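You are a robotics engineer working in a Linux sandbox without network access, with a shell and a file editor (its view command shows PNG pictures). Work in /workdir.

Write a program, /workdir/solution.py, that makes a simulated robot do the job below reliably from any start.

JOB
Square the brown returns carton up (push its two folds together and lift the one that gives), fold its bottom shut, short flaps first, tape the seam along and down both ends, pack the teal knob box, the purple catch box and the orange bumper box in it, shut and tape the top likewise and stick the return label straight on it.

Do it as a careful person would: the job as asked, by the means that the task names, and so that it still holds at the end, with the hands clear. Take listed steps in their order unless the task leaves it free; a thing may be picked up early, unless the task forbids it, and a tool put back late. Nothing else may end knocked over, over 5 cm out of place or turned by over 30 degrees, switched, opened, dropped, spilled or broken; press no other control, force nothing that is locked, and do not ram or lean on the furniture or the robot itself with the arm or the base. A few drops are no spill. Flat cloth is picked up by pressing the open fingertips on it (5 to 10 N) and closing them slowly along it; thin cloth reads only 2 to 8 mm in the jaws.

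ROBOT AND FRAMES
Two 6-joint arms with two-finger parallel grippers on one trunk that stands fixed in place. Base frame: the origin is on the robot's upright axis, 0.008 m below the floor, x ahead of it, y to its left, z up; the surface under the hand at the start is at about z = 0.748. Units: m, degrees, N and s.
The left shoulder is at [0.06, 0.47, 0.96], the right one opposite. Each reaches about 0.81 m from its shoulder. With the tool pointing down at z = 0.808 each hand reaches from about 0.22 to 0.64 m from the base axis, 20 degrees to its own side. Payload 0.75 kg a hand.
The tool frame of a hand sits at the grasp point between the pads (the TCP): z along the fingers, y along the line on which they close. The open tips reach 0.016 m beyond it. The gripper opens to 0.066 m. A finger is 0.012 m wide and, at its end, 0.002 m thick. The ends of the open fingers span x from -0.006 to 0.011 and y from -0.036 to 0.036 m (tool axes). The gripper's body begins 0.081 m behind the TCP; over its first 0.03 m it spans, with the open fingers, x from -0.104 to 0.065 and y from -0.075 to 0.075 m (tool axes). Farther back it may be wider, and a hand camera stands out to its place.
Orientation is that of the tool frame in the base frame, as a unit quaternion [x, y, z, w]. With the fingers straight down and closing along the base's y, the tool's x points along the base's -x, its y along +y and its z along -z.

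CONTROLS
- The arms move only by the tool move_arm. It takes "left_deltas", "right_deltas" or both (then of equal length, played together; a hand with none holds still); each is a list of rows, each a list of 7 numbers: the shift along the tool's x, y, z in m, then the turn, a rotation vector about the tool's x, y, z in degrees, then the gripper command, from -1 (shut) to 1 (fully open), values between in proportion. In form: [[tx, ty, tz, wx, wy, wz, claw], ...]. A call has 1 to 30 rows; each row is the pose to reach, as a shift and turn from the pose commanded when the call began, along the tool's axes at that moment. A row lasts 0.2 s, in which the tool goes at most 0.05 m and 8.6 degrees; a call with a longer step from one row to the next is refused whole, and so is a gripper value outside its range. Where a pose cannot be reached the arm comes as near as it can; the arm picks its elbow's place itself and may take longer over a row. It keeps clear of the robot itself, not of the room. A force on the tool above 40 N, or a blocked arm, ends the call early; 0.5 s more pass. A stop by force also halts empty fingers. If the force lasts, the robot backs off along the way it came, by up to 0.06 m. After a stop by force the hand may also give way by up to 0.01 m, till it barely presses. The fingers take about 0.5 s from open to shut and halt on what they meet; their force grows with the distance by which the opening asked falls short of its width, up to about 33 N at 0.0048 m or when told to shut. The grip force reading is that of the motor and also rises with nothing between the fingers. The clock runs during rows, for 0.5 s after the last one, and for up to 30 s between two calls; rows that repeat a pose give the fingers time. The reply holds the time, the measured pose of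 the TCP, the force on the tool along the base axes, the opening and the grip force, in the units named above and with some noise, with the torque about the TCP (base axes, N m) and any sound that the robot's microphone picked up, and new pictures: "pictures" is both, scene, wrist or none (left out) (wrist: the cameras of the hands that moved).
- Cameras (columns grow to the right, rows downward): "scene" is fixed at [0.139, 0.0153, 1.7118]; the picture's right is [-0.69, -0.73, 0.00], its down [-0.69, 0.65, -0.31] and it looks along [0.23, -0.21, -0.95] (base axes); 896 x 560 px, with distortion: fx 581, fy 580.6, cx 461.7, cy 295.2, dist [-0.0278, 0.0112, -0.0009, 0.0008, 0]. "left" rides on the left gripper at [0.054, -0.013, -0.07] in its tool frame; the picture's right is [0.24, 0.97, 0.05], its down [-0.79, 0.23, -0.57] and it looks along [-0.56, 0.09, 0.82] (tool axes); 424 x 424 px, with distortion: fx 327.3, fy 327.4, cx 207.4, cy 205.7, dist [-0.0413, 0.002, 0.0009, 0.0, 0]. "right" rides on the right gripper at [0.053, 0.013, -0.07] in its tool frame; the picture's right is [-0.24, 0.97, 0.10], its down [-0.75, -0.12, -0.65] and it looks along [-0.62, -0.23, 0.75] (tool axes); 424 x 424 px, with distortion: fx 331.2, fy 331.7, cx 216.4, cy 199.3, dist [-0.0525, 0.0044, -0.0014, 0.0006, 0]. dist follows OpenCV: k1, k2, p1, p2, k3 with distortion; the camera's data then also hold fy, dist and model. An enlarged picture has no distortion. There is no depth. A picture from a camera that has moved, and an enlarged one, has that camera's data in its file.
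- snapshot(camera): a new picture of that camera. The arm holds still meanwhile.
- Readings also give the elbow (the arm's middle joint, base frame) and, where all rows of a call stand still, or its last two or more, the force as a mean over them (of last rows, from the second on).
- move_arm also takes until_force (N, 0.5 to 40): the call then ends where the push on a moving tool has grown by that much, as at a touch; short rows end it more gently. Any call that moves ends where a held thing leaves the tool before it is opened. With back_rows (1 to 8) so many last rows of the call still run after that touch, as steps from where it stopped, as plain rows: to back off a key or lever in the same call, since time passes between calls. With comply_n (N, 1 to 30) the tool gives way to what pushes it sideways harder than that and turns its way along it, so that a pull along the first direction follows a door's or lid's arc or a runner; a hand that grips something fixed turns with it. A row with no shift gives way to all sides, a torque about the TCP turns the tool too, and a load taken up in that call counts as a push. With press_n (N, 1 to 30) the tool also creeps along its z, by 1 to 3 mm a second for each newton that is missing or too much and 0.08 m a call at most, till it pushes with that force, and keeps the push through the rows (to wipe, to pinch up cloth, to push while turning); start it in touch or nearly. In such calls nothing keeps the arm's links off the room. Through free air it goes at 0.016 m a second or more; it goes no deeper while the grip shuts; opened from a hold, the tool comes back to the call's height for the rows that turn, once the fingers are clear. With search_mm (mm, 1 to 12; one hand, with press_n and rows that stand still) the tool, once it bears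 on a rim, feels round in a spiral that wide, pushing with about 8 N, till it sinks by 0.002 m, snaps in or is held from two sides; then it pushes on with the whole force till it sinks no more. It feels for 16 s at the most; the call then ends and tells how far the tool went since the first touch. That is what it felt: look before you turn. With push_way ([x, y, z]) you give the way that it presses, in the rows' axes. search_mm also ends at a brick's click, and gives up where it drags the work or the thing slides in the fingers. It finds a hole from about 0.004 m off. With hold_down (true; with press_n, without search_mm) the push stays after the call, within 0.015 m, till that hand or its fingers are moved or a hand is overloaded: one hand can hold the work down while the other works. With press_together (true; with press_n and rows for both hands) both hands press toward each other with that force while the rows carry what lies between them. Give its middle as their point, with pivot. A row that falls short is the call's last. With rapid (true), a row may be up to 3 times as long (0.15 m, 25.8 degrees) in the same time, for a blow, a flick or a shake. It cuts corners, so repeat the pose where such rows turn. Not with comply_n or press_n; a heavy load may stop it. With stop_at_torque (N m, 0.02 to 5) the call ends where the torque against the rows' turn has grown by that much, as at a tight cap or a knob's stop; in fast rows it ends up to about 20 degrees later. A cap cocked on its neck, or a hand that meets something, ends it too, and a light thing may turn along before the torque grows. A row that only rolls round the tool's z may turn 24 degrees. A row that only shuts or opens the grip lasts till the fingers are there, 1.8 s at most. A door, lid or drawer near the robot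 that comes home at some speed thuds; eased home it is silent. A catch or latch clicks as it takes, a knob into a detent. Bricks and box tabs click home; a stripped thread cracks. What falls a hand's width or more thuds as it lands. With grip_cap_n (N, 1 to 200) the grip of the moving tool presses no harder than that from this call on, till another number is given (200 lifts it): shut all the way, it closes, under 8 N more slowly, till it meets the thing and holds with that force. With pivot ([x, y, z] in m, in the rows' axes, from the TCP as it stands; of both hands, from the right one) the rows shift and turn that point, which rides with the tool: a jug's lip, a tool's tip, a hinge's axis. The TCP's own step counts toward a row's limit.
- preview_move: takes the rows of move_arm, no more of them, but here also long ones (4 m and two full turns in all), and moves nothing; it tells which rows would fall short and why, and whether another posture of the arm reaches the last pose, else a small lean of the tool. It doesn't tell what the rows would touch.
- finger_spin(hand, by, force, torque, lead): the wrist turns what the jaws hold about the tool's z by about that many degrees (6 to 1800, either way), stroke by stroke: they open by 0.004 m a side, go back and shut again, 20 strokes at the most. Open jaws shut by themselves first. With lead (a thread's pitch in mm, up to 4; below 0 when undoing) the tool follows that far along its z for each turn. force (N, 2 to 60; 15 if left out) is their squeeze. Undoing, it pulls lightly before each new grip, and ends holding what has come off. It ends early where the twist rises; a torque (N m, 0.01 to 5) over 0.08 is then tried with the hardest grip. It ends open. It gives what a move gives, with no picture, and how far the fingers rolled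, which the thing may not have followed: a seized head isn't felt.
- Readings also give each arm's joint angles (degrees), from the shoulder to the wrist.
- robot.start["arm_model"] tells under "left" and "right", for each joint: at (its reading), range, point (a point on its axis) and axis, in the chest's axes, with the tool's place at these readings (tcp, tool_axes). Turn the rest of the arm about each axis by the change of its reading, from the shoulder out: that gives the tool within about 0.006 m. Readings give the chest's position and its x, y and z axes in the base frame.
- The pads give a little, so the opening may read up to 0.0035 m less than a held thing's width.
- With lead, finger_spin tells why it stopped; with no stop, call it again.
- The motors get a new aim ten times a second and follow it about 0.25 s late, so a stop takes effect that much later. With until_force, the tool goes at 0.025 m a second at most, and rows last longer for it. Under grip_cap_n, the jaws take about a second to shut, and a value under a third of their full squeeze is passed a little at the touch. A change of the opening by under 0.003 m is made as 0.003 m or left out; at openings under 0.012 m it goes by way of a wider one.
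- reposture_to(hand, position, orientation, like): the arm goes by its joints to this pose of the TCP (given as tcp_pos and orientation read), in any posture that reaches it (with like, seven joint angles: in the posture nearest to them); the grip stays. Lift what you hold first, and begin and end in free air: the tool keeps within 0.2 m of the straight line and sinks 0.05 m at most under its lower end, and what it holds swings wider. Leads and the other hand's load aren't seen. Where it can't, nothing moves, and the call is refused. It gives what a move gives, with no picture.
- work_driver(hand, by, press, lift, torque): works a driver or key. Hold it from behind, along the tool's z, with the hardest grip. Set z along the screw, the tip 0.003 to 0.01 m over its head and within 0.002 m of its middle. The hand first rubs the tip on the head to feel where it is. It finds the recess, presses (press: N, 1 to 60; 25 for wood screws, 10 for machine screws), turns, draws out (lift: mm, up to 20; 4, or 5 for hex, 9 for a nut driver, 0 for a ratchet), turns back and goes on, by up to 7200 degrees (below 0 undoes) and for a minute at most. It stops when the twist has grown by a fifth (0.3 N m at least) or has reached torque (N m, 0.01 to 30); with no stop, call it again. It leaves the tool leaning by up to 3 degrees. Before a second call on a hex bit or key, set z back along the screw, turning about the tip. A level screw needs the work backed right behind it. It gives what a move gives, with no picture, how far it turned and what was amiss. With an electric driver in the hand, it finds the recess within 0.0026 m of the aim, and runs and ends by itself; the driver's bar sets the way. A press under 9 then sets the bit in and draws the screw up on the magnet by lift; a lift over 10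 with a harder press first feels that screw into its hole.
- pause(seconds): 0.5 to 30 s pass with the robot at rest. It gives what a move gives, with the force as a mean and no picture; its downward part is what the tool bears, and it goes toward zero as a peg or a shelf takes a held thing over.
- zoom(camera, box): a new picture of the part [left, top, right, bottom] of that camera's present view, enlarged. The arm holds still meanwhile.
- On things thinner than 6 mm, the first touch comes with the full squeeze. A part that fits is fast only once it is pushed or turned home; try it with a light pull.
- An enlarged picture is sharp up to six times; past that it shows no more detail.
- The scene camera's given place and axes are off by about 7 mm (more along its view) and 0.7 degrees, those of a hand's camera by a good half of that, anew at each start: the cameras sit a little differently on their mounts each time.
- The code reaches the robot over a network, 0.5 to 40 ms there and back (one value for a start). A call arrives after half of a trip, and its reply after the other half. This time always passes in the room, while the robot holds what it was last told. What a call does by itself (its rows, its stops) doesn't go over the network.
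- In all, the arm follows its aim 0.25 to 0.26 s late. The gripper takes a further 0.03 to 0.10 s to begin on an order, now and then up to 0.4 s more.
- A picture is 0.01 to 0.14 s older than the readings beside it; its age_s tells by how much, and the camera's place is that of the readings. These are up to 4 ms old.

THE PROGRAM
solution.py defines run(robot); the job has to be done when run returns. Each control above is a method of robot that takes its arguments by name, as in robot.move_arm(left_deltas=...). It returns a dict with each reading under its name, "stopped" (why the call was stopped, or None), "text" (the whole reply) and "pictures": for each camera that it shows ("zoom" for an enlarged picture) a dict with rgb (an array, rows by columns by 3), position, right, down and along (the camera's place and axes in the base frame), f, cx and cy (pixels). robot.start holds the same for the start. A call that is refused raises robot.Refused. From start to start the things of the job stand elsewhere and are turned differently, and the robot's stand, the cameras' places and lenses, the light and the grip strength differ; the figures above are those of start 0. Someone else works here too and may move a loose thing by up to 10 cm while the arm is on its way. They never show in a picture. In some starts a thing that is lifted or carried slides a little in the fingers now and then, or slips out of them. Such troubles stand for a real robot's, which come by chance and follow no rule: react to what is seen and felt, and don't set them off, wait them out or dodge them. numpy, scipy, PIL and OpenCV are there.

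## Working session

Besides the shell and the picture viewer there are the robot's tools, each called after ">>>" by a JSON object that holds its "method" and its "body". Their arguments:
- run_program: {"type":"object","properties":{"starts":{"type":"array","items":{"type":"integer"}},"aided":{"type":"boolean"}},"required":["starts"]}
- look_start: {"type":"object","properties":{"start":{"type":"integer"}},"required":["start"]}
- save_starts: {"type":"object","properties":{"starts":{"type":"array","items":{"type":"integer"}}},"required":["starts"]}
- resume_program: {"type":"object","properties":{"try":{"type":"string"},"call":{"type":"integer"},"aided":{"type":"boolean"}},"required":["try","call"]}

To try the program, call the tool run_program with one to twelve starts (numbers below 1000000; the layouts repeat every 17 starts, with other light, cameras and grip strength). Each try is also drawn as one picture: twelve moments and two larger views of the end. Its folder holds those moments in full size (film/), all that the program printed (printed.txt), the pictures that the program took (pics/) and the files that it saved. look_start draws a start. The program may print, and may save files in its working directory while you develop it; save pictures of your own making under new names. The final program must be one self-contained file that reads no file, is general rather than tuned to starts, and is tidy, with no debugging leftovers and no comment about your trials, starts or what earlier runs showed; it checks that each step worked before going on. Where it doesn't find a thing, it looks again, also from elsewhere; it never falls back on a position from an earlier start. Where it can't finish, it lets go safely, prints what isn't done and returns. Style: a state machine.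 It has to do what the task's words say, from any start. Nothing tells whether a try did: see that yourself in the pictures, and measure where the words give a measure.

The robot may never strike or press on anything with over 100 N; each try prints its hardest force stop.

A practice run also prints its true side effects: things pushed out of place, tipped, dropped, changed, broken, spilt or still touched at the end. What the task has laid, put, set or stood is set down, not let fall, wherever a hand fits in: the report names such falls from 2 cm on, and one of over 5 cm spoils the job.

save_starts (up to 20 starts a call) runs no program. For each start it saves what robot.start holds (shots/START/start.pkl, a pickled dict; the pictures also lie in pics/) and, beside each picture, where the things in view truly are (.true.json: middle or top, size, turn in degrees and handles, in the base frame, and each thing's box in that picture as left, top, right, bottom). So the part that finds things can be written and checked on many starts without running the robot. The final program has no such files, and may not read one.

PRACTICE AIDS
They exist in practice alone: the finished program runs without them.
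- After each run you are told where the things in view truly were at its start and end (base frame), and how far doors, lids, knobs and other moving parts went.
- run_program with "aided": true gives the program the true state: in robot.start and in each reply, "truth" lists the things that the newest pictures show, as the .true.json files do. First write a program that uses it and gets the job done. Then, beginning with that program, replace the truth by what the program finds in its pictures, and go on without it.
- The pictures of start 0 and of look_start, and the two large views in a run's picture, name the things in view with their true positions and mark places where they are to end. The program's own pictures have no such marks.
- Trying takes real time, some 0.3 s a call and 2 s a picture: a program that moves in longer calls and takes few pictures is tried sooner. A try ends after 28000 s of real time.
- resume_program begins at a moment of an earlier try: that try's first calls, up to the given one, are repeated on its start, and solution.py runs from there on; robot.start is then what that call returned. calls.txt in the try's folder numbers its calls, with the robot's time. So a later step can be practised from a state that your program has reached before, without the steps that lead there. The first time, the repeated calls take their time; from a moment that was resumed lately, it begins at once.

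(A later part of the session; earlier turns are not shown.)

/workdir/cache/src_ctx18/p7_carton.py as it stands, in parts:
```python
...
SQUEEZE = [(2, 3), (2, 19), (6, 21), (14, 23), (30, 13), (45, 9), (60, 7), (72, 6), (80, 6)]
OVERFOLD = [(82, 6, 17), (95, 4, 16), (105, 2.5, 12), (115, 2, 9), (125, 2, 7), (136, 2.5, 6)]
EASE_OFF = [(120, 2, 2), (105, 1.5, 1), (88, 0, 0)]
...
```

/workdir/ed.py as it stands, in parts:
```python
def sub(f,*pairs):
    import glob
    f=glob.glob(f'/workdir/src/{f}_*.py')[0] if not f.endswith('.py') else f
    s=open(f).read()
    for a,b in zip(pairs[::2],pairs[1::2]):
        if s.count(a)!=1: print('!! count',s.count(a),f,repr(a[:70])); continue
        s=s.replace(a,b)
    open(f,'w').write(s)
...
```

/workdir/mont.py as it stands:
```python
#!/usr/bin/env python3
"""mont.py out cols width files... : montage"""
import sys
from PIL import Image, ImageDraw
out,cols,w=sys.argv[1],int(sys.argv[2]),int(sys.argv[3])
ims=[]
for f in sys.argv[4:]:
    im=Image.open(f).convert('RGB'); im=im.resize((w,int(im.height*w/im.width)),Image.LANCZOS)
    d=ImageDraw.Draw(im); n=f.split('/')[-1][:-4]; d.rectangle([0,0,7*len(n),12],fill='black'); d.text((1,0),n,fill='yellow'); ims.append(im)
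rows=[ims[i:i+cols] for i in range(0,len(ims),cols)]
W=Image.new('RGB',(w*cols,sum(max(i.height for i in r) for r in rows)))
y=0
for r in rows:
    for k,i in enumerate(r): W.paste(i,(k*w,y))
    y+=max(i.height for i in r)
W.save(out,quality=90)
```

```bash
cd /workdir; cat src/p8_boxes.py; grep -n "FLAT\b" src/p9*.py src/p7_carton.py | grep -v "^src/p7_carton.py:1[0-9][0-9]"
```

```text
# ---------------------------------------------------------------- moving and packing the boxes

# A hold on a box: the hand's azimuth from the box's length, its pitch and its lean to the side.
TABLE_HOLDS = [(end, pitch, sway) for sway in (0, 9, -9, 16, -16) for pitch in (90, 80, 70, 55) for end in (0, 180)]
PACKING_HOLDS = [(0, 65, 0), (180, 65, 0)]
PICKS = [(hand, hold) for hold in TABLE_HOLDS for hand in HANDS]
DRAGGING_STYLES = [(65, 0), (80, 0), (52, 0), (52, 45), (52, -45), (42, 0), (34, 0)]  # the hand's pitch and roll
PACKED_END = 0.048  # along the carton; a box beyond it would keep the far flap from being creased
FINGER_ROOM = 0.007  # between two packed boxes
BOX_LIFT = 0.048  # that takes a box clear of the others
HAND_ROOM = 0.05  # between the carton and a box, for that to be picked up


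def box_waypoint(box, hold, params=None):
    """The open hand astride a box, a little beyond its middle if it leans."""
    body, = box.model(box.params if params is None else params).slabs
    end, pitch, sway = hold
    local = (body.half[0] - 0.032) * (pitch < 70) * heading(end) + (body.half[2] - 0.015) * Z
    return Waypoint(body.centre + body.axes @ local, body.axes @ aim(end, pitch) @ turn(0, sway), OPEN)


def box_path(box, hold, height, params=None, claw=OPEN):
    astride = box_waypoint(box, hold, params)._replace(claw=claw)
    return [moved(astride, height * Z), moved(astride, 0.03 * Z), astride]


def hold_ease(mover, hand, box, hold, params=None):
    astride = box_waypoint(box, hold, params)
    return min(mover.ease(hand, [astride], (box.name, TABLE, FLAT, "unknown")) + 0.3,
               mover.ease(hand, [moved(astride, 0.02 * Z), moved(astride, 0.08 * Z)], (box.name,)))


def packing_hold(mover, box, params=None):
    """The right hand's easiest hold for packing a box, and how easy it is."""
    return easiest(PACKING_HOLDS, lambda hold: hold_ease(mover, RIGHT, box, hold, params))


def pick_box(bench, hand, box, choose_hold):
    """Grips a box and lifts it just clear of the others."""
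    mover = bench.mover
    bench.approach(box.name, lambda: {hand: box_path(box, choose_hold(), 0.06)})
    hold = choose_hold()
    require(hold_ease(mover, hand, box, hold) > -0.1, f"the {box.name} has come to lie out of the {hand} hand's reach")
    astride, (body,) = box_waypoint(box, hold), box.slabs
    mover.travel(**{hand: box_path(box, hold, 0.06)})
    mover.go(0.05, 2, **{hand: [moved(astride, 0.03 * Z), astride]})
    LOG("  astride", mover.error(hand))
    require(mover.error(hand)[2] < 0.01, f"the fingers have come down on the {box.name}")
    mover.grip(hand, SHUT, 6, grip_cap_n=14)
    centres = body.centre + np.outer((-0.6, 0, 0.6), (body.half * body.axes)[:, body.half.argmax()])
    local = (centres - astride.place) @ astride.axes
    box.hold = hold
    bench.lift(hand, Cargo(box.name, 2 * body.half[1], 1, np.c_[local, [0.03] * 3], local[1]), BOX_LIFT)


def set_box_down(bench, hand, box, params, wider=0.03):
    """Lowers the held box to where `params` have it, opens the fingers so much wider and rises clear of it."""
    mover = bench.mover
    down = box_waypoint(box, box.hold, params)._replace(claw=SHUT)
    mover.check_hold(hand)
    mover.go(0.06, 2, **{hand: [moved(down, BOX_LIFT * Z), down]})
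    TRACE(mover, bench, True, down.place)
    require(mover.error(hand)[2] < 0.017, f"the {box.name} has come down on something")
    if mover.error(hand)[2] > 0.006:
        mover.shift(0.04, **{hand: -0.6 * mover.error(hand) * Z})
    mover.check_hold(hand)
    mover.grip(hand, claw_for(mover.opening(hand) + wider), 3, grip_cap_n=200)
    mover.arms[hand].cargo, box.params = EMPTY, params
    bench.note(box.name)
    mover.shift(0.08, **{hand: BOX_LIFT * Z})


def box_room(bench, box, params, tipped=False):
    """Rates the room that a box would have at a place, which is to be on the job's own part of the table."""
    half = box.slabs[0].half[[0, 2, 1] if tipped else [0, 1, 2]]
    neighbours = bench.others(box.name, GUN) + [grown(slab, 0.04) for slab in bench.mover.obstacles[GUN]]
    origin, axes = pose_of(params)
    points = origin + level_grid((-1, -1), (1.1, 1.1), 0, 0.4).reshape(-1, 3) * half @ axes.T
    inside = min(cv2.pointPolygonTest(bench.own_area, (float(x), float(y)), True) for x, y, _ in points[::5])
    gap = min(distance_to(slab, np.vstack([points, points + 0.075 * Z])).min() for slab in neighbours)
    return min(1 + inside / 0.03, (points[:, 0].min() - bench.edge) / 0.01, (gap - 0.004) / 0.008)


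def best_pick(mover, box, params=None, picks=PICKS):
    """The easiest hand and hold for picking a box up or setting it down, and how easy that is."""
    return easiest(picks, lambda pick: hold_ease(mover, pick[0], box, pick[1], params))


def fetching_ease(mover, carton, box, params=None):
    """How easily a hand would get at a box if the carton stood as given."""
    later = copy.copy(mover)
    later.obstacles = {**mover.obstacles, CARTON: [carton.footprint(0.01, 0.13)]}
    return best_pick(later, box, params, PICKS[:16])[1] + 0.1


def best_drag(mover, box, tops, by):
    """The easiest way for a hand to press on one of some points of a box and draw it along; and how easy that is."""
    (hand, path), ease = easiest(
        ((hand, drag_path(Waypoint(top, aim(bearing(hand, top), pitch, roll), SHUT, -5 * Z), by))
         for top in tops for pitch, roll in DRAGGING_STYLES for hand in HANDS),
        lambda drag: mover.ease(*drag, (box.name,)))
    return {hand: path}, ease


def draw_in(bench, box):
    """Fingertips press on a box that no hand can get astride of, and slide it to where one can."""
    mover = bench.mover

    def free_way(by):
        points = box.outline.points + np.linspace(0.01 * unit(by), by, 6)[:, None]
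        return min(0.2 + min(distance_to(slab, points).min() for slab in bench.others(box.name)) / 0.012,
                   box_room(bench, box, slid(box.params, by)))

    def drag(by):
        body, = box.slabs
        return best_drag(mover, box, [body.centre + body.axes @ (body.half * (x, 0, 1)) for x in (0, 0.5, -0.5)], by)

    def plan():
        shifts = (length * heading(way) for length in np.arange(0.03, 0.2, 0.02) for way in range(0, 360, 15))
        by, ease = easiest(shifts, free_way, lambda by: best_pick(mover, box, slid(box.params, by))[1],
                           lambda by: drag(by)[1])
        LOG("draw", box.name, by, ease, [*drag(by)[0]])
        require(ease > 0, f"the {box.name} lies out of reach")
        return drag(by)[0]

    (hand, path), = bench.approach(box.name, plan).items()
    mover.go(0.05, **{hand: path})
    box.params = slid(box.params, path[-1].place - path[0].place)
    bench.note(box.name)
    bench.look(box.name, step_back=True)
    require(best_pick(mover, box)[1] >= 0, f"the {box.name} has not come within reach")


def free_spot(bench, box, wishes):
    """The nearest free spot for a box that all wishes rate as good, the hand to take it there, and how easily."""
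    mover = bench.mover
    eases = {(hand, hold): hold_ease(mover, hand, box, hold) for hand, hold in PICKS}
    picks = [pick for pick, ease in eases.items() if ease > min(max(eases.values()) - 0.3, 0.4)]
    spots = level_grid((-0.21, -0.675), (0.28, 0.3), 0, 0.015).reshape(-1, 3)
    moves = sorted(((*spot[:2], by, 0, 0) for spot in spots for by in range(-90, 91, 30)),
                   key=lambda move: math.hypot(move[0], move[1], move[2] / 2000))
    goal, ease = easiest((box.params + move for move in moves), functools.partial(box_room, bench, box), wishes[0],
                         lambda params: best_pick(mover, box, params, picks)[1], *wishes[1:])
    return goal, best_pick(mover, box, goal, picks)[0][0], ease


def shift_box(bench, box, wishes, least_ease=0.1):
    """Moves a box to the nearest free spot that all wishes rate as good; returns whether there is one."""
    mover = bench.mover
    if best_pick(mover, box)[1] < 0:
        draw_in(bench, box)
    goal, hand, ease = free_spot(bench, box, wishes)
    LOG("shift", box.name, goal - box.params, ease, [hand])
    if ease < least_ease:
        return False
    pick_box(bench, hand, box, lambda: easiest(TABLE_HOLDS, lambda hold: hold_ease(mover, hand, box, hold),
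                                               lambda hold: hold_ease(mover, hand, box, hold, goal))[0])
    mover.travel(**{hand: box_path(box, box.hold, BOX_LIFT, goal, SHUT)})
    set_box_down(bench, hand, box, goal)
    bench.look(box.name, [hand])
    return True


def lay_flat(bench, box):
    """Tips a box that stands on an end or a side onto a broad face, at a spot with room for that."""
    _, thick, high = box.slabs[0].half

    def drag(params, way):
        return best_drag(bench.mover, box, [pose_of(params)[0] + 2 * high * Z + 0.3 * thick * way], 0.045 * way)

    def best_way(params):
        return easiest((heading(params[2] + side) for side in (90, -90)),
                       lambda way: box_room(bench, box, slid(params, (thick + high + 0.01) * way), tipped=True),
                       lambda way: drag(params, way)[1])

    require(best_way(box.params)[1] > 0.4 or shift_box(bench, box, [lambda params: best_way(params)[1]]),
            f"there is no room to lay the {box.name} flat")
    bench.mover.go(0.04, **bench.approach(box.name, lambda: drag(box.params, best_way(box.params)[0])[0]))
    require(bench.look(box.name, step_back=True).face == BROAD_FACE, f"the {box.name} has not tipped over")


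def set_aside(bench, box, aside):
    """Moves a box to a spot that `aside` rates as good and that a hand gets at when the carton is to be packed."""
    wishes = [aside, functools.partial(fetching_ease, bench.mover, work_spot(bench, UPRIGHT), box)]
    if not shift_box(bench, box, wishes):
        handed_on = shift_box(bench, box, [lambda params: packing_hold(bench.mover, box, params)[1]])
        require(handed_on and shift_box(bench, box, wishes), f"there is no free spot for the {box.name}")
    require(aside(box.params) > -0.2, f"the {box.name} is still in the way")


def clear_boxes(bench, slabs, names=BOXES):
    """Moves every box named that reaches into the slabs out of them, if possible to either side of the work."""
    for name in names:
        box = bench.things[name]

        def aside(params):
            gap = min(distance_to(slab, box.model(params).points).min() for slab in slabs)
            return min(0.3 + gap / 0.02, 0.36 + gap / 0.05, 0.4 if -0.37 < params[1] < -0.04 else 1)

        if name in bench.mover.obstacles and aside(box.params) < 0.3:
            set_aside(bench, box, aside)


def make_way(bench, stand, spot):
    """Clears the carton's next stand and its final spot of boxes, also of those that it would hem in there."""
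    for name in BOXES:
        hemmed_in = fetching_ease(bench.mover, spot, bench.things[name]) < 0.3
        clear_boxes(bench, [stand.footprint(), spot.footprint(HAND_ROOM) if hemmed_in else spot.footprint()], [name])


def put_box_back(bench, hand):
    box = bench.things[bench.mover.arms[hand].cargo.name]
    bench.mover.travel(**{hand: box_path(box, box.hold, BOX_LIFT, claw=SHUT)})
    set_box_down(bench, hand, box, box.params)


def slot_for(bench, box, aside=1):
    """The held box in the carton: the first two lie across its floor, `aside` of the middle, the third on them."""
    carton = bench.things[CARTON]
    teal, purple = (bench.things[name].slabs[0].half for name in (TEAL, PURPLE))
    along, up = {TEAL: (PACKED_END - teal[1], 0.003),
                 PURPLE: (PACKED_END - 2 * teal[1] - FINGER_ROOM - purple[1], 0.007),
                 ORANGE: (-0.002, 2 * teal[2] + 0.003)}[box.name]
    middle = carton.top(aside * along, HALF_WIDTH - 0.009 - box.slabs[0].half[0])
    return vec(*middle[:2], carton.yaw + 90 - box.hold[0], bench.table + 2 * BOARD + up, box.params[4])


def entry_path(bench, box):
    """The way of the held box down the carton's middle, where the hand passes between the flaps' edges."""
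    carton, slot = bench.things[CARTON], slot_for(bench, box, aside=0)
    down = box_waypoint(box, box.hold, slot)._replace(claw=SHUT)
    to_rim = carton.top(up=FLAP) - pose_of(slot)[0]
    return [moved(down, to_rim + 0.025 * Z), moved(down, to_rim - 0.02 * Z), moved(down, (to_rim[2] - 0.05) * Z),
            moved(down, BOX_LIFT * Z)]


def pack_box(bench, box):
    mover = bench.mover

    def handy(params=None):
        return packing_hold(mover, box, params)[1]

    def inside():
        return distance_to(bench.things[CARTON].footprint(0), box.pose[0]) < 0

    if inside():  # it has slipped out of the fingers there, and lies in the carton unless it is seen beside it
        with contextlib.suppress(Setback):
            bench.look(box.name, step_back=True)
        if inside():
            return
    if box.face != BROAD_FACE:
        lay_flat(bench, box)
    if handy() < 0.5 and not shift_box(bench, box, [handy], 0.25):
        later = BOXES[BOXES.index(box.name) + 1:]
        in_the_way = {name: mover.obstacles.pop(name) for name in later}
        body, = box.model(free_spot(bench, box, [handy])[0]).slabs
        mover.obstacles.update(in_the_way)
        clear_boxes(bench, [grown(body, 0.015)], later)
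        require(shift_box(bench, box, [handy]), f"there is no free spot for the {box.name}")
    pick_box(bench, RIGHT, box, lambda: packing_hold(mover, box)[0])
    require(box.face == BROAD_FACE, f"the {box.name} does not lie flat in the hand")
    bench.look(CARTON, [LEFT], step_back=True)
    way_in = bench.approach(CARTON, lambda: {RIGHT: entry_path(bench, box)}, [LEFT])[RIGHT]
    mover.go(0.06, 2, right=way_in[:2])
    require(mover.error(RIGHT)[2] < 0.012, f"the {box.name} does not go into the carton")
    mover.go(0.06, right=way_in[2:])
    bench.glance(CARTON, [LEFT])
    set_box_down(bench, RIGHT, box, slot_for(bench, box), 0.006)
    mover.go(0.08, right=[waypoint._replace(claw=mover.arms[RIGHT].claw) for waypoint in way_in[::-1]])


src/p9_tape.py:104:    return easiest(ways(carton), lambda path: mover.ease(LEFT, path, (FLAT, CARTON)))
src/p9c_job.py:115:        LOG("drag", (goal - bench.things[FLAT].params)[:2])
src/p9c_job.py:117:        if np.linalg.norm(goal - bench.things[FLAT].params) > 0.01:
src/p7_carton.py:58:            lambda style: mover.ease(hand, path(*style)[2::3], (FLAT, CARTON, TABLE, *ignore)))
src/p7_carton.py:78:    params = bench.things[FLAT].params
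src/p7_carton.py:251:                                 lambda way: mover.ease(*way, (FLAT, CARTON, *ignore)))
src/p7_carton.py:368:                                           lambda path: mover.ease(hand, path, (FLAT, CARTON, *ignore)))
src/p7_carton.py:511:    return easiest(paths, lambda path: mover.ease(RIGHT, path[::2], (FLAT, CARTON)) + 0.15)
```

```bash
cd /workdir && cat > _e.py <<'E'
from ed import *
sub('p7','OVERFOLD = [(82, 6, 17), (95, 4, 16)','OVERFOLD = [(88, 5, 17), (95, 4, 16)')
E
./B SET_IN_PLACE; f() { for n in $2 $3; do echo runs/103_start$1/pics/$((n-2))_zoom.png runs/103_start$1/pics/$((n-1))_left.png runs/103_start$1/pics/${n}_right.png; done; }; python3 mont.py v/a.jpg 6 300 $(f 704 701 706) $(f 707 876 881) $(f 708 338 343) $(f 711 273 278); sed -n 1,286p src/p9_tape.py
```

```text
built
# ---------------------------------------------------------------- taping

GUN_WEIGHT = 4.4
GUN_GRIP = vec(-0.044, -0.017, -0.014)  # where the fingertips take the handle
GUN_HANG = GUN_GRIP - (0.003, 0, 0)  # where they hold it once it hangs
GUN_CREEP = 0.007  # how far it has slid on in them by the time it is laid down
FIRM_TWIST, MOST_TWIST = 6, 16.5
TWIST_CREEP = 0.00065  # how far the hanging gun slides on for each degree of twist
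TWIST_DRIFT = 0.00055  # how far its roller goes aside for each
GUN_BALLS = np.array([(x, -0.017, 0, 0.02) for x in (-0.135, -0.1, -0.065, -0.03)]
                     + [(*(GUN_ROLL + 0.028 * heading(way)), 0.032) for way in range(0, 360, 72)]
                     + [(0.11, -0.033, 0, 0.022)] + [(*(GUN_ROLLER + z * Z), 0.015) for z in (-0.016, 0.016)])
WALL = END_FACE + ROLLER_RADIUS
TAPE_DOWN = 0.053
END_SPOTS = (-0.011, -0.029, -0.047)
HANDIEST_SPOT = vec(0.345, -0.165, -33)  # x, y and yaw of the carton that suit both arms' reach best

# Lifted by its handle, the gun swings in the fingers until the handle meets the hand's camera.
GUN_IN_HAND = aim(0, 51).T
HELD_GUN = Cargo(GUN, 2 * GUN_HANDLE.half[1], GUN_WEIGHT,
                 np.c_[(GUN_BALLS[:, :3] - GUN_HANG) @ GUN_IN_HAND.T, GUN_BALLS[:, 3]],
                 -GUN_IN_HAND @ GUN_HANG, GUN_IN_HAND @ (GUN_ROLLER - GUN_HANG), GUN_IN_HAND[:, 2])

# A stroke of the roller has stations (along, up, lean) on the way in, on the carton and on the
# way out, the force with which it bears (along, up), the rips that are heard if the tape takes
# and the spots (along, up) where the tape is then seen. Bearing on an end wall makes the gun
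# twist in the jaws, so there the hand twists against that, by so many degrees with a weak grip.
Stroke = namedtuple("Stroke", "way_in run way_out force rips spots twist", defaults=[0])
UP_FAR_END = Stroke([(WALL + 0.035, -0.03, 0), (WALL + 0.02, -TAPE_DOWN, 0)],
                    [(WALL - 0.003, -TAPE_DOWN, 0), (WALL - 0.003, -0.006, 2)],
                    [(WALL + 0.005, 0, 3), (WALL, 0.032, 6)],
                    (-4.5, 0), 2, [(END_FACE + 0.001, up) for up in END_SPOTS], 12.5)
FAR_SEAM = Stroke([(0.097, 0.032, 8)], [(0.097, ROLLER_RADIUS, 8), (0.025, ROLLER_RADIUS, 8)], [(0.025, 0.034, 8)],
                  (0, -9), 2, [(along, 0.004) for along in (0.1, 0.08, 0.06, 0.04, 0.02)])
NEAR_SEAM = Stroke([(0.025, 0.034, 40)], [(0.03, ROLLER_RADIUS, 40), (-0.108, ROLLER_RADIUS, 52)],
                   [(-0.112, 0.026, 56)],
                   (0, -10.5), 5, [(-along, 0.004) for along in (0, 0.02, 0.04, 0.06, 0.08, 0.1)])
DOWN_NEAR_END = Stroke([(-WALL - 0.02, 0.022, 56), (-WALL - 0.02, -0.016, 57)],
                       [(-WALL, -0.016, 58), (-WALL, -TAPE_DOWN - 0.007, 58)],
                       [(-WALL - 0.025, -TAPE_DOWN + 0.005, 55), (-WALL - 0.025, 0.02, 48), (-WALL, 0.06, 35)],
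                       (4.5, 0), 2, [(-END_FACE - 0.001, up) for up in END_SPOTS], MOST_TWIST)
FIRST_HALF, SECOND_HALF = [UP_FAR_END, FAR_SEAM], [NEAR_SEAM, DOWN_NEAR_END]
STROKES = FIRST_HALF + SECOND_HALF


class Taping:
    """One side's strokes: those still to be made, and those made, by whether the tape was heard to take."""

    def __init__(self):
        self.to_do, self.taken, self.missed = STROKES.copy(), [], []


def roller_at(carton, along, up, lean, roller):
    """The hand's waypoint with the roller, given in its axes, at a place on the carton and the gun leaning back."""
    nose = sin(lean) * carton.along - cos(lean) * Z
    axes = np.column_stack([nose, np.cross(nose, carton.across), -carton.across]) @ GUN_IN_HAND.T
    return Waypoint(carton.top(along, 0, up) - axes @ roller, axes, SHUT, bend=1 if lean < 25 else -1)


def roller_path(carton, strokes, roller=HELD_GUN.nose):
    return [roller_at(carton, *station, roller)
            for stroke in strokes for station in stroke.way_in + stroke.run + stroke.way_out]


def sight_gun(bench):
    """Looks how far the gun has swung in the fingers, which sets its roller aside."""
    arm = bench.mover.arms[RIGHT]
    place, axes = bench.mover.true_pose(RIGHT)

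    def pose(params):
        gun_axes = axes @ to_matrix(np.r_[0, params[2:]]) @ GUN_IN_HAND
        return place - gun_axes @ (GUN_HANG + params[0] * X + params[1] * Z), gun_axes

    views = [bench.eyes.scene(bench.things[CARTON].top(), 0.3), bench.eyes.wrist(LEFT)]
    gun, arm.cargo = arm.cargo, EMPTY
    fitter = Fitter(lambda params: assemble([GUN_SHAPE], *pose(params)), list(map(bench.eyes.correct, views)),
                    bench.others())
    arm.cargo = gun
    swung, = fitter.search([vec(0, 0, swing, 0) for swing in range(-24, 13)], blur=0.002)
    fit = fitter.refine(swung, vec(0.003, 0.003, 2, 2))
    origin, gun_axes = pose(fit)
    aside = ((origin + gun_axes @ GUN_ROLLER - place) @ axes - gun.nose) @ gun.upside
    LOG("gun", fit, fitter.support(fit), aside)
    if fitter.support(fit) > 0.22:
        arm.cargo = gun._replace(nose=gun.nose + aside * gun.upside)


def flap_holds(carton):
    """Ways for the open left fingertips to come down on both long flaps and press them shut."""
    for along, pitch in itertools.product((-0.04, -0.055, -0.07), (45, 40, 35)):
        yield [Waypoint(carton.top(along, 0, up), aim(carton.yaw - 12, pitch), claw, -press * Z) for up, claw, press in
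               ((0.1, OPEN, 0), (0.045, OPEN, 0), (0.025, 0.6, 5), (0.004, 0.5, 13))]


def side_holds(carton):
    """Ways for the back of a left finger to press on the carton's top edge; its tip would pierce the board."""
    for swing, pitch in itertools.product((52, 47, 42), (19, 22)):
        down = Waypoint(carton.top(-0.02, 0.052, 0.005), aim(carton.yaw - swing, pitch, -90), SHUT,
                        -11 * Z - carton.along)
        yield [moved(down, 0.06 * Z + 0.02 * carton.across), moved(down, 0.01 * Z), down]


def best_left_hold(mover, carton, ways):
    return easiest(ways(carton), lambda path: mover.ease(LEFT, path, (FLAT, CARTON)))


def work_ease(mover, carton):
    """Rates a place for the standing carton by how easily the hands fold and tape it there."""
    arm = mover.arms[RIGHT]
    cargo, arm.cargo = arm.cargo, EMPTY
    eases = [best_left_hold(mover, carton, ways)[1] for ways in (flap_holds, side_holds)]
    eases += [best_fold(mover, carton, side)[1] for side in (FAR_END, LEFT_SIDE)]
    arm.cargo = HELD_GUN
    eases += [mover.ease(RIGHT, roller_path(carton, half), (CARTON, GUN, *BOXES)) for half in (FIRST_HALF, SECOND_HALF)]
    arm.cargo = cargo
    return min(eases)


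def work_spot(bench, posture):
    """The standing carton at a place where the hands can fold and tape it."""
    return nearest_stand(bench, HANDIEST_SPOT, posture, lambda place: [bearing(RIGHT, place) - 80],
                         lambda carton: [carton.footprint(HAND_ROOM)], functools.partial(work_ease, bench.mover))


def gun_path(mover, params):
    """From above the gun's handle down to the grip on it."""
    origin, axes = pose_of(params)
    grips = [Waypoint(origin + axes @ GUN_GRIP + GUN_HALF_THICKNESS * Z, aim(params[2] + twist, pitch), 0.5)
             for twist in (0, 6, -6) for pitch in (55, 62, 70, 78)]
    return easiest(([moved(grip, 0.1 * Z), moved(grip, 0.04 * Z), grip] for grip in grips),
                   lambda path: mover.ease(RIGHT, path, (GUN, TABLE, CARTON)))[0]


def grip_gun(bench):
    mover = bench.mover
    mover.go(0.07, 2, **bench.approach(GUN, lambda: {RIGHT: gun_path(mover, bench.things[GUN].params)}))
    mover.grip(RIGHT, SHUT, 6, grip_cap_n=20)


def lift_gun(bench):
    """Lifts the gun in a grip that lets it swing onto its rest, then grips it with all force."""
    bench.lift(RIGHT, HELD_GUN, 0.09)
    bench.mover.grip(RIGHT, SHUT, grip_cap_n=200)


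def lay_gun(bench, params):
    mover = bench.mover
    mover.arms[RIGHT].cargo = EMPTY
    path = gun_path(mover, slid(params, -GUN_CREEP * heading(params[2])))
    mover.arms[RIGHT].cargo = HELD_GUN
    lowering = [moved(path[-1], up * Z)._replace(claw=SHUT) for up in (0.06, 0.01, 0)]
    mover.travel(right=lowering)
    mover.go(0.07, 2, right=lowering)
    mover.arms[RIGHT].cargo, bench.things[GUN].params = EMPTY, params
    bench.note(GUN)
    mover.grip(RIGHT, path[-1].claw)
    mover.go(right=path[::-1])


def roll(bench, stroke, taping, attempt):
    """Feels for the carton with the roller and runs it through a stroke; returns whether the tape was heard to take.

    A stroke that has missed before is made with more twist, and then a little to either side.
    """
    mover, carton, arm = bench.mover, bench.things[CARTON], bench.mover.arms[RIGHT]
    misses = taping.missed.count(stroke)
    angle = np.interp(mover.squeeze(RIGHT), (21, 27), (stroke.twist, FIRM_TWIST))
    angle = min(angle + 4 * misses, MOST_TWIST) if stroke.twist else 0
    twist = turn(2, -np.sign(stroke.force[0]) * angle)
    sideways = TWIST_DRIFT * angle + (0, 0, 0.008, -0.008)[misses % 4]
    force = stroke.force[0] * carton.along + stroke.force[1] * Z
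    mover.sounds.clear()
    sight_gun(bench)
    way_in, run, way_out = ([roller_at(carton, *station, arm.cargo.nose + sideways * arm.cargo.upside)
                             for station in part]
                            for part in stroke[:3])
    if stroke == FAR_SEAM:  # the roller may have run over the edge
        way_in[0], run[0] = (moved(start, -0.014 * attempt * carton.along) for start in (way_in[0], run[0]))
    mover.go(0.06, right=way_in)
    off = -mover.error(RIGHT) * Z * bool(stroke.twist)
    mover.go(0.06, 0, right=[moved(run[0], off)])

    def bear_on(waypoints, speed):
        mover.go(speed, right=[Waypoint(each.place + off, each.axes @ twist, SHUT, force) for each in waypoints])

    for _ in range(8):
        bear_on(run[:1], 0.04)
        error, to_roller = mover.error(RIGHT), run[0].axes @ arm.cargo.nose
        above = (error + off) @ (to_roller / to_roller[2] if stroke.twist else Z)
        LOG("  bear", vec((error + off) @ carton.across, above))
        lowest = -0.021 if stroke == NEAR_SEAM else -0.012
        if not lowest < above < 0.021:  # it has missed its place, or the carton has slid
            mover.go(0.06, 0, right=way_in[-1:] + way_out)
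            return False
        rise = -0.7 * above if stroke.twist else error[2] + 0.003
        miss = rise * Z - 0.6 * (error + off) @ carton.across * carton.across
        off += miss
        if np.linalg.norm(miss) < 0.003 or off @ unit(force) > 0.027:
            break
    TRACE(mover, bench, True, carton.top())
    bear_on(run, 0.015)
    TRACE(mover, bench, True, carton.top())
    onto_top = stroke == DOWN_NEAR_END and (mover.error(RIGHT) - error) @ carton.along > 0.0035
    mover.go(0.06, 0, right=way_out)
    if stroke == UP_FAR_END:
        arm.cargo = arm.cargo._replace(nose=arm.cargo.nose + TWIST_CREEP * (angle - FIRM_TWIST) * unit(arm.cargo.nose))
    LOG("rips", mover.sounds.count("rip"), onto_top)
    taken = mover.sounds.count("rip") >= stroke.rips and not onto_top
    (taping.taken if taken else taping.missed).append(stroke)
    return taken


def make_stroke(bench, stroke, taping):
    """Tries a stroke until the tape is heard to take or has twice failed to; returns whether it has taken."""
    mover, misses = bench.mover, len(taping.missed)
    for attempt in range(3):
        mover.go(0.06, 2, right=roller_path(bench.things[CARTON], [stroke], mover.arms[RIGHT].cargo.nose)[:1])
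        mover.check_hold(RIGHT)
        if attempt:
            bench.glance(CARTON, [LEFT])
        taken = roll(bench, stroke, taping, attempt)
        if taken or len(taping.missed) == misses + 2:
            break
    return taken


def tape_seam(bench, taping):
    """Makes the strokes that are still to be made, while the left hand holds the carton."""
    mover = bench.mover
    mover.travel(right=roller_path(bench.things[CARTON], taping.to_do[:1]))
    ways = flap_holds if taping.to_do[0] in FIRST_HALF else side_holds
    hold = bench.approach(CARTON, lambda: {LEFT: best_left_hold(mover, bench.things[CARTON], ways)[0]})[LEFT]
    mover.go(0.05, 2, left=hold)
    require(mover.error(LEFT)[2] < 0.008, "the long flaps do not go down")
    bench.rivals = [bench.things[CARTON]]
    bench.note(CARTON, bench.things[CARTON].with_flaps(LONG_FLAPS, 90))
    bench.glance(CARTON, [LEFT])
    for stroke in taping.to_do.copy():
        if stroke == NEAR_SEAM and ways is flap_holds:
            lifted, hold = moved(hold[-1], 0.04 * Z), best_left_hold(mover, bench.things[CARTON], side_holds)[0]
            mover.go(0.08, left=[lifted, *hold])
            mover.change_wrist(RIGHT, roller_path(bench.things[CARTON], SECOND_HALF, mover.arms[RIGHT].cargo.nose))
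        taken, carton = make_stroke(bench, stroke, taping), bench.things[CARTON]
        if stroke == FAR_SEAM and not carton.taped:
            require(taken, "the tape has not taken")
            bench.note(CARTON, Carton(carton.posture, carton.params, taped=True))
        taping.to_do.remove(stroke)
    mover.go(0.08, left=hold[::-1])
    bench.rivals = []


def looks_bare(carton, views, along, up):
    """Whether all views of a spot on the seam's line show it in the colour that the board has to its sides."""
    spot = carton.top(along, 0, up)
    points = spot + np.multiply.outer([(-0.013, -0.006, 0.006, 0.013), (-0.055, -0.043, 0.043, 0.055)], carton.across)
    contrasts = []
    for view in views:
        seen = view.sees(points)
        if seen.any(1).all() and unit(view.place - spot) @ (Z if up > 0 else np.sign(along) * carton.along) > 0.3:
            tone = np.log(sample(view.rgb, view.project(points)) + 10.0)
            tape, board = (np.median(tints[shown]) for tints, shown in zip(tone[..., 0] - tone[..., 2], seen))
            contrasts.append(abs(tape - board))
    SPOT(round(max(contrasts, default=-1), 2))
    return max(contrasts, default=1) < 0.22


def missing_strokes(bench, taping, patches):
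    """Looks at the seam and at both ends; returns the strokes from the first to the last that has left no tape.

    Glare can hide tape, so a stroke that has twice been heard to take counts as done.
    After two patches, an end that is taped most of the way down will do.
    """
    views = []
    for aside in (0, -20, 20):
        carton = bench.things[CARTON]
        for hand, end, swing in ((RIGHT, 1, -55), (LEFT, -1, 15)):
            bench.watch(carton.top(end * END_FACE), [hand], swing + aside, end * carton.along)
        carton = bench.look(CARTON)
        views += bench.views
        bare = [index for index, stroke in enumerate(STROKES) if taping.taken.count(stroke) < 2
                for along, up in stroke.spots
                if (patches < 2 or up > END_SPOTS[-1]) and looks_bare(carton, views, along, up)]
        LOG("bare", bare, SPOT())
        if not bare:
            return []
    return STROKES[bare[0]:bare[-1] + 1]
```

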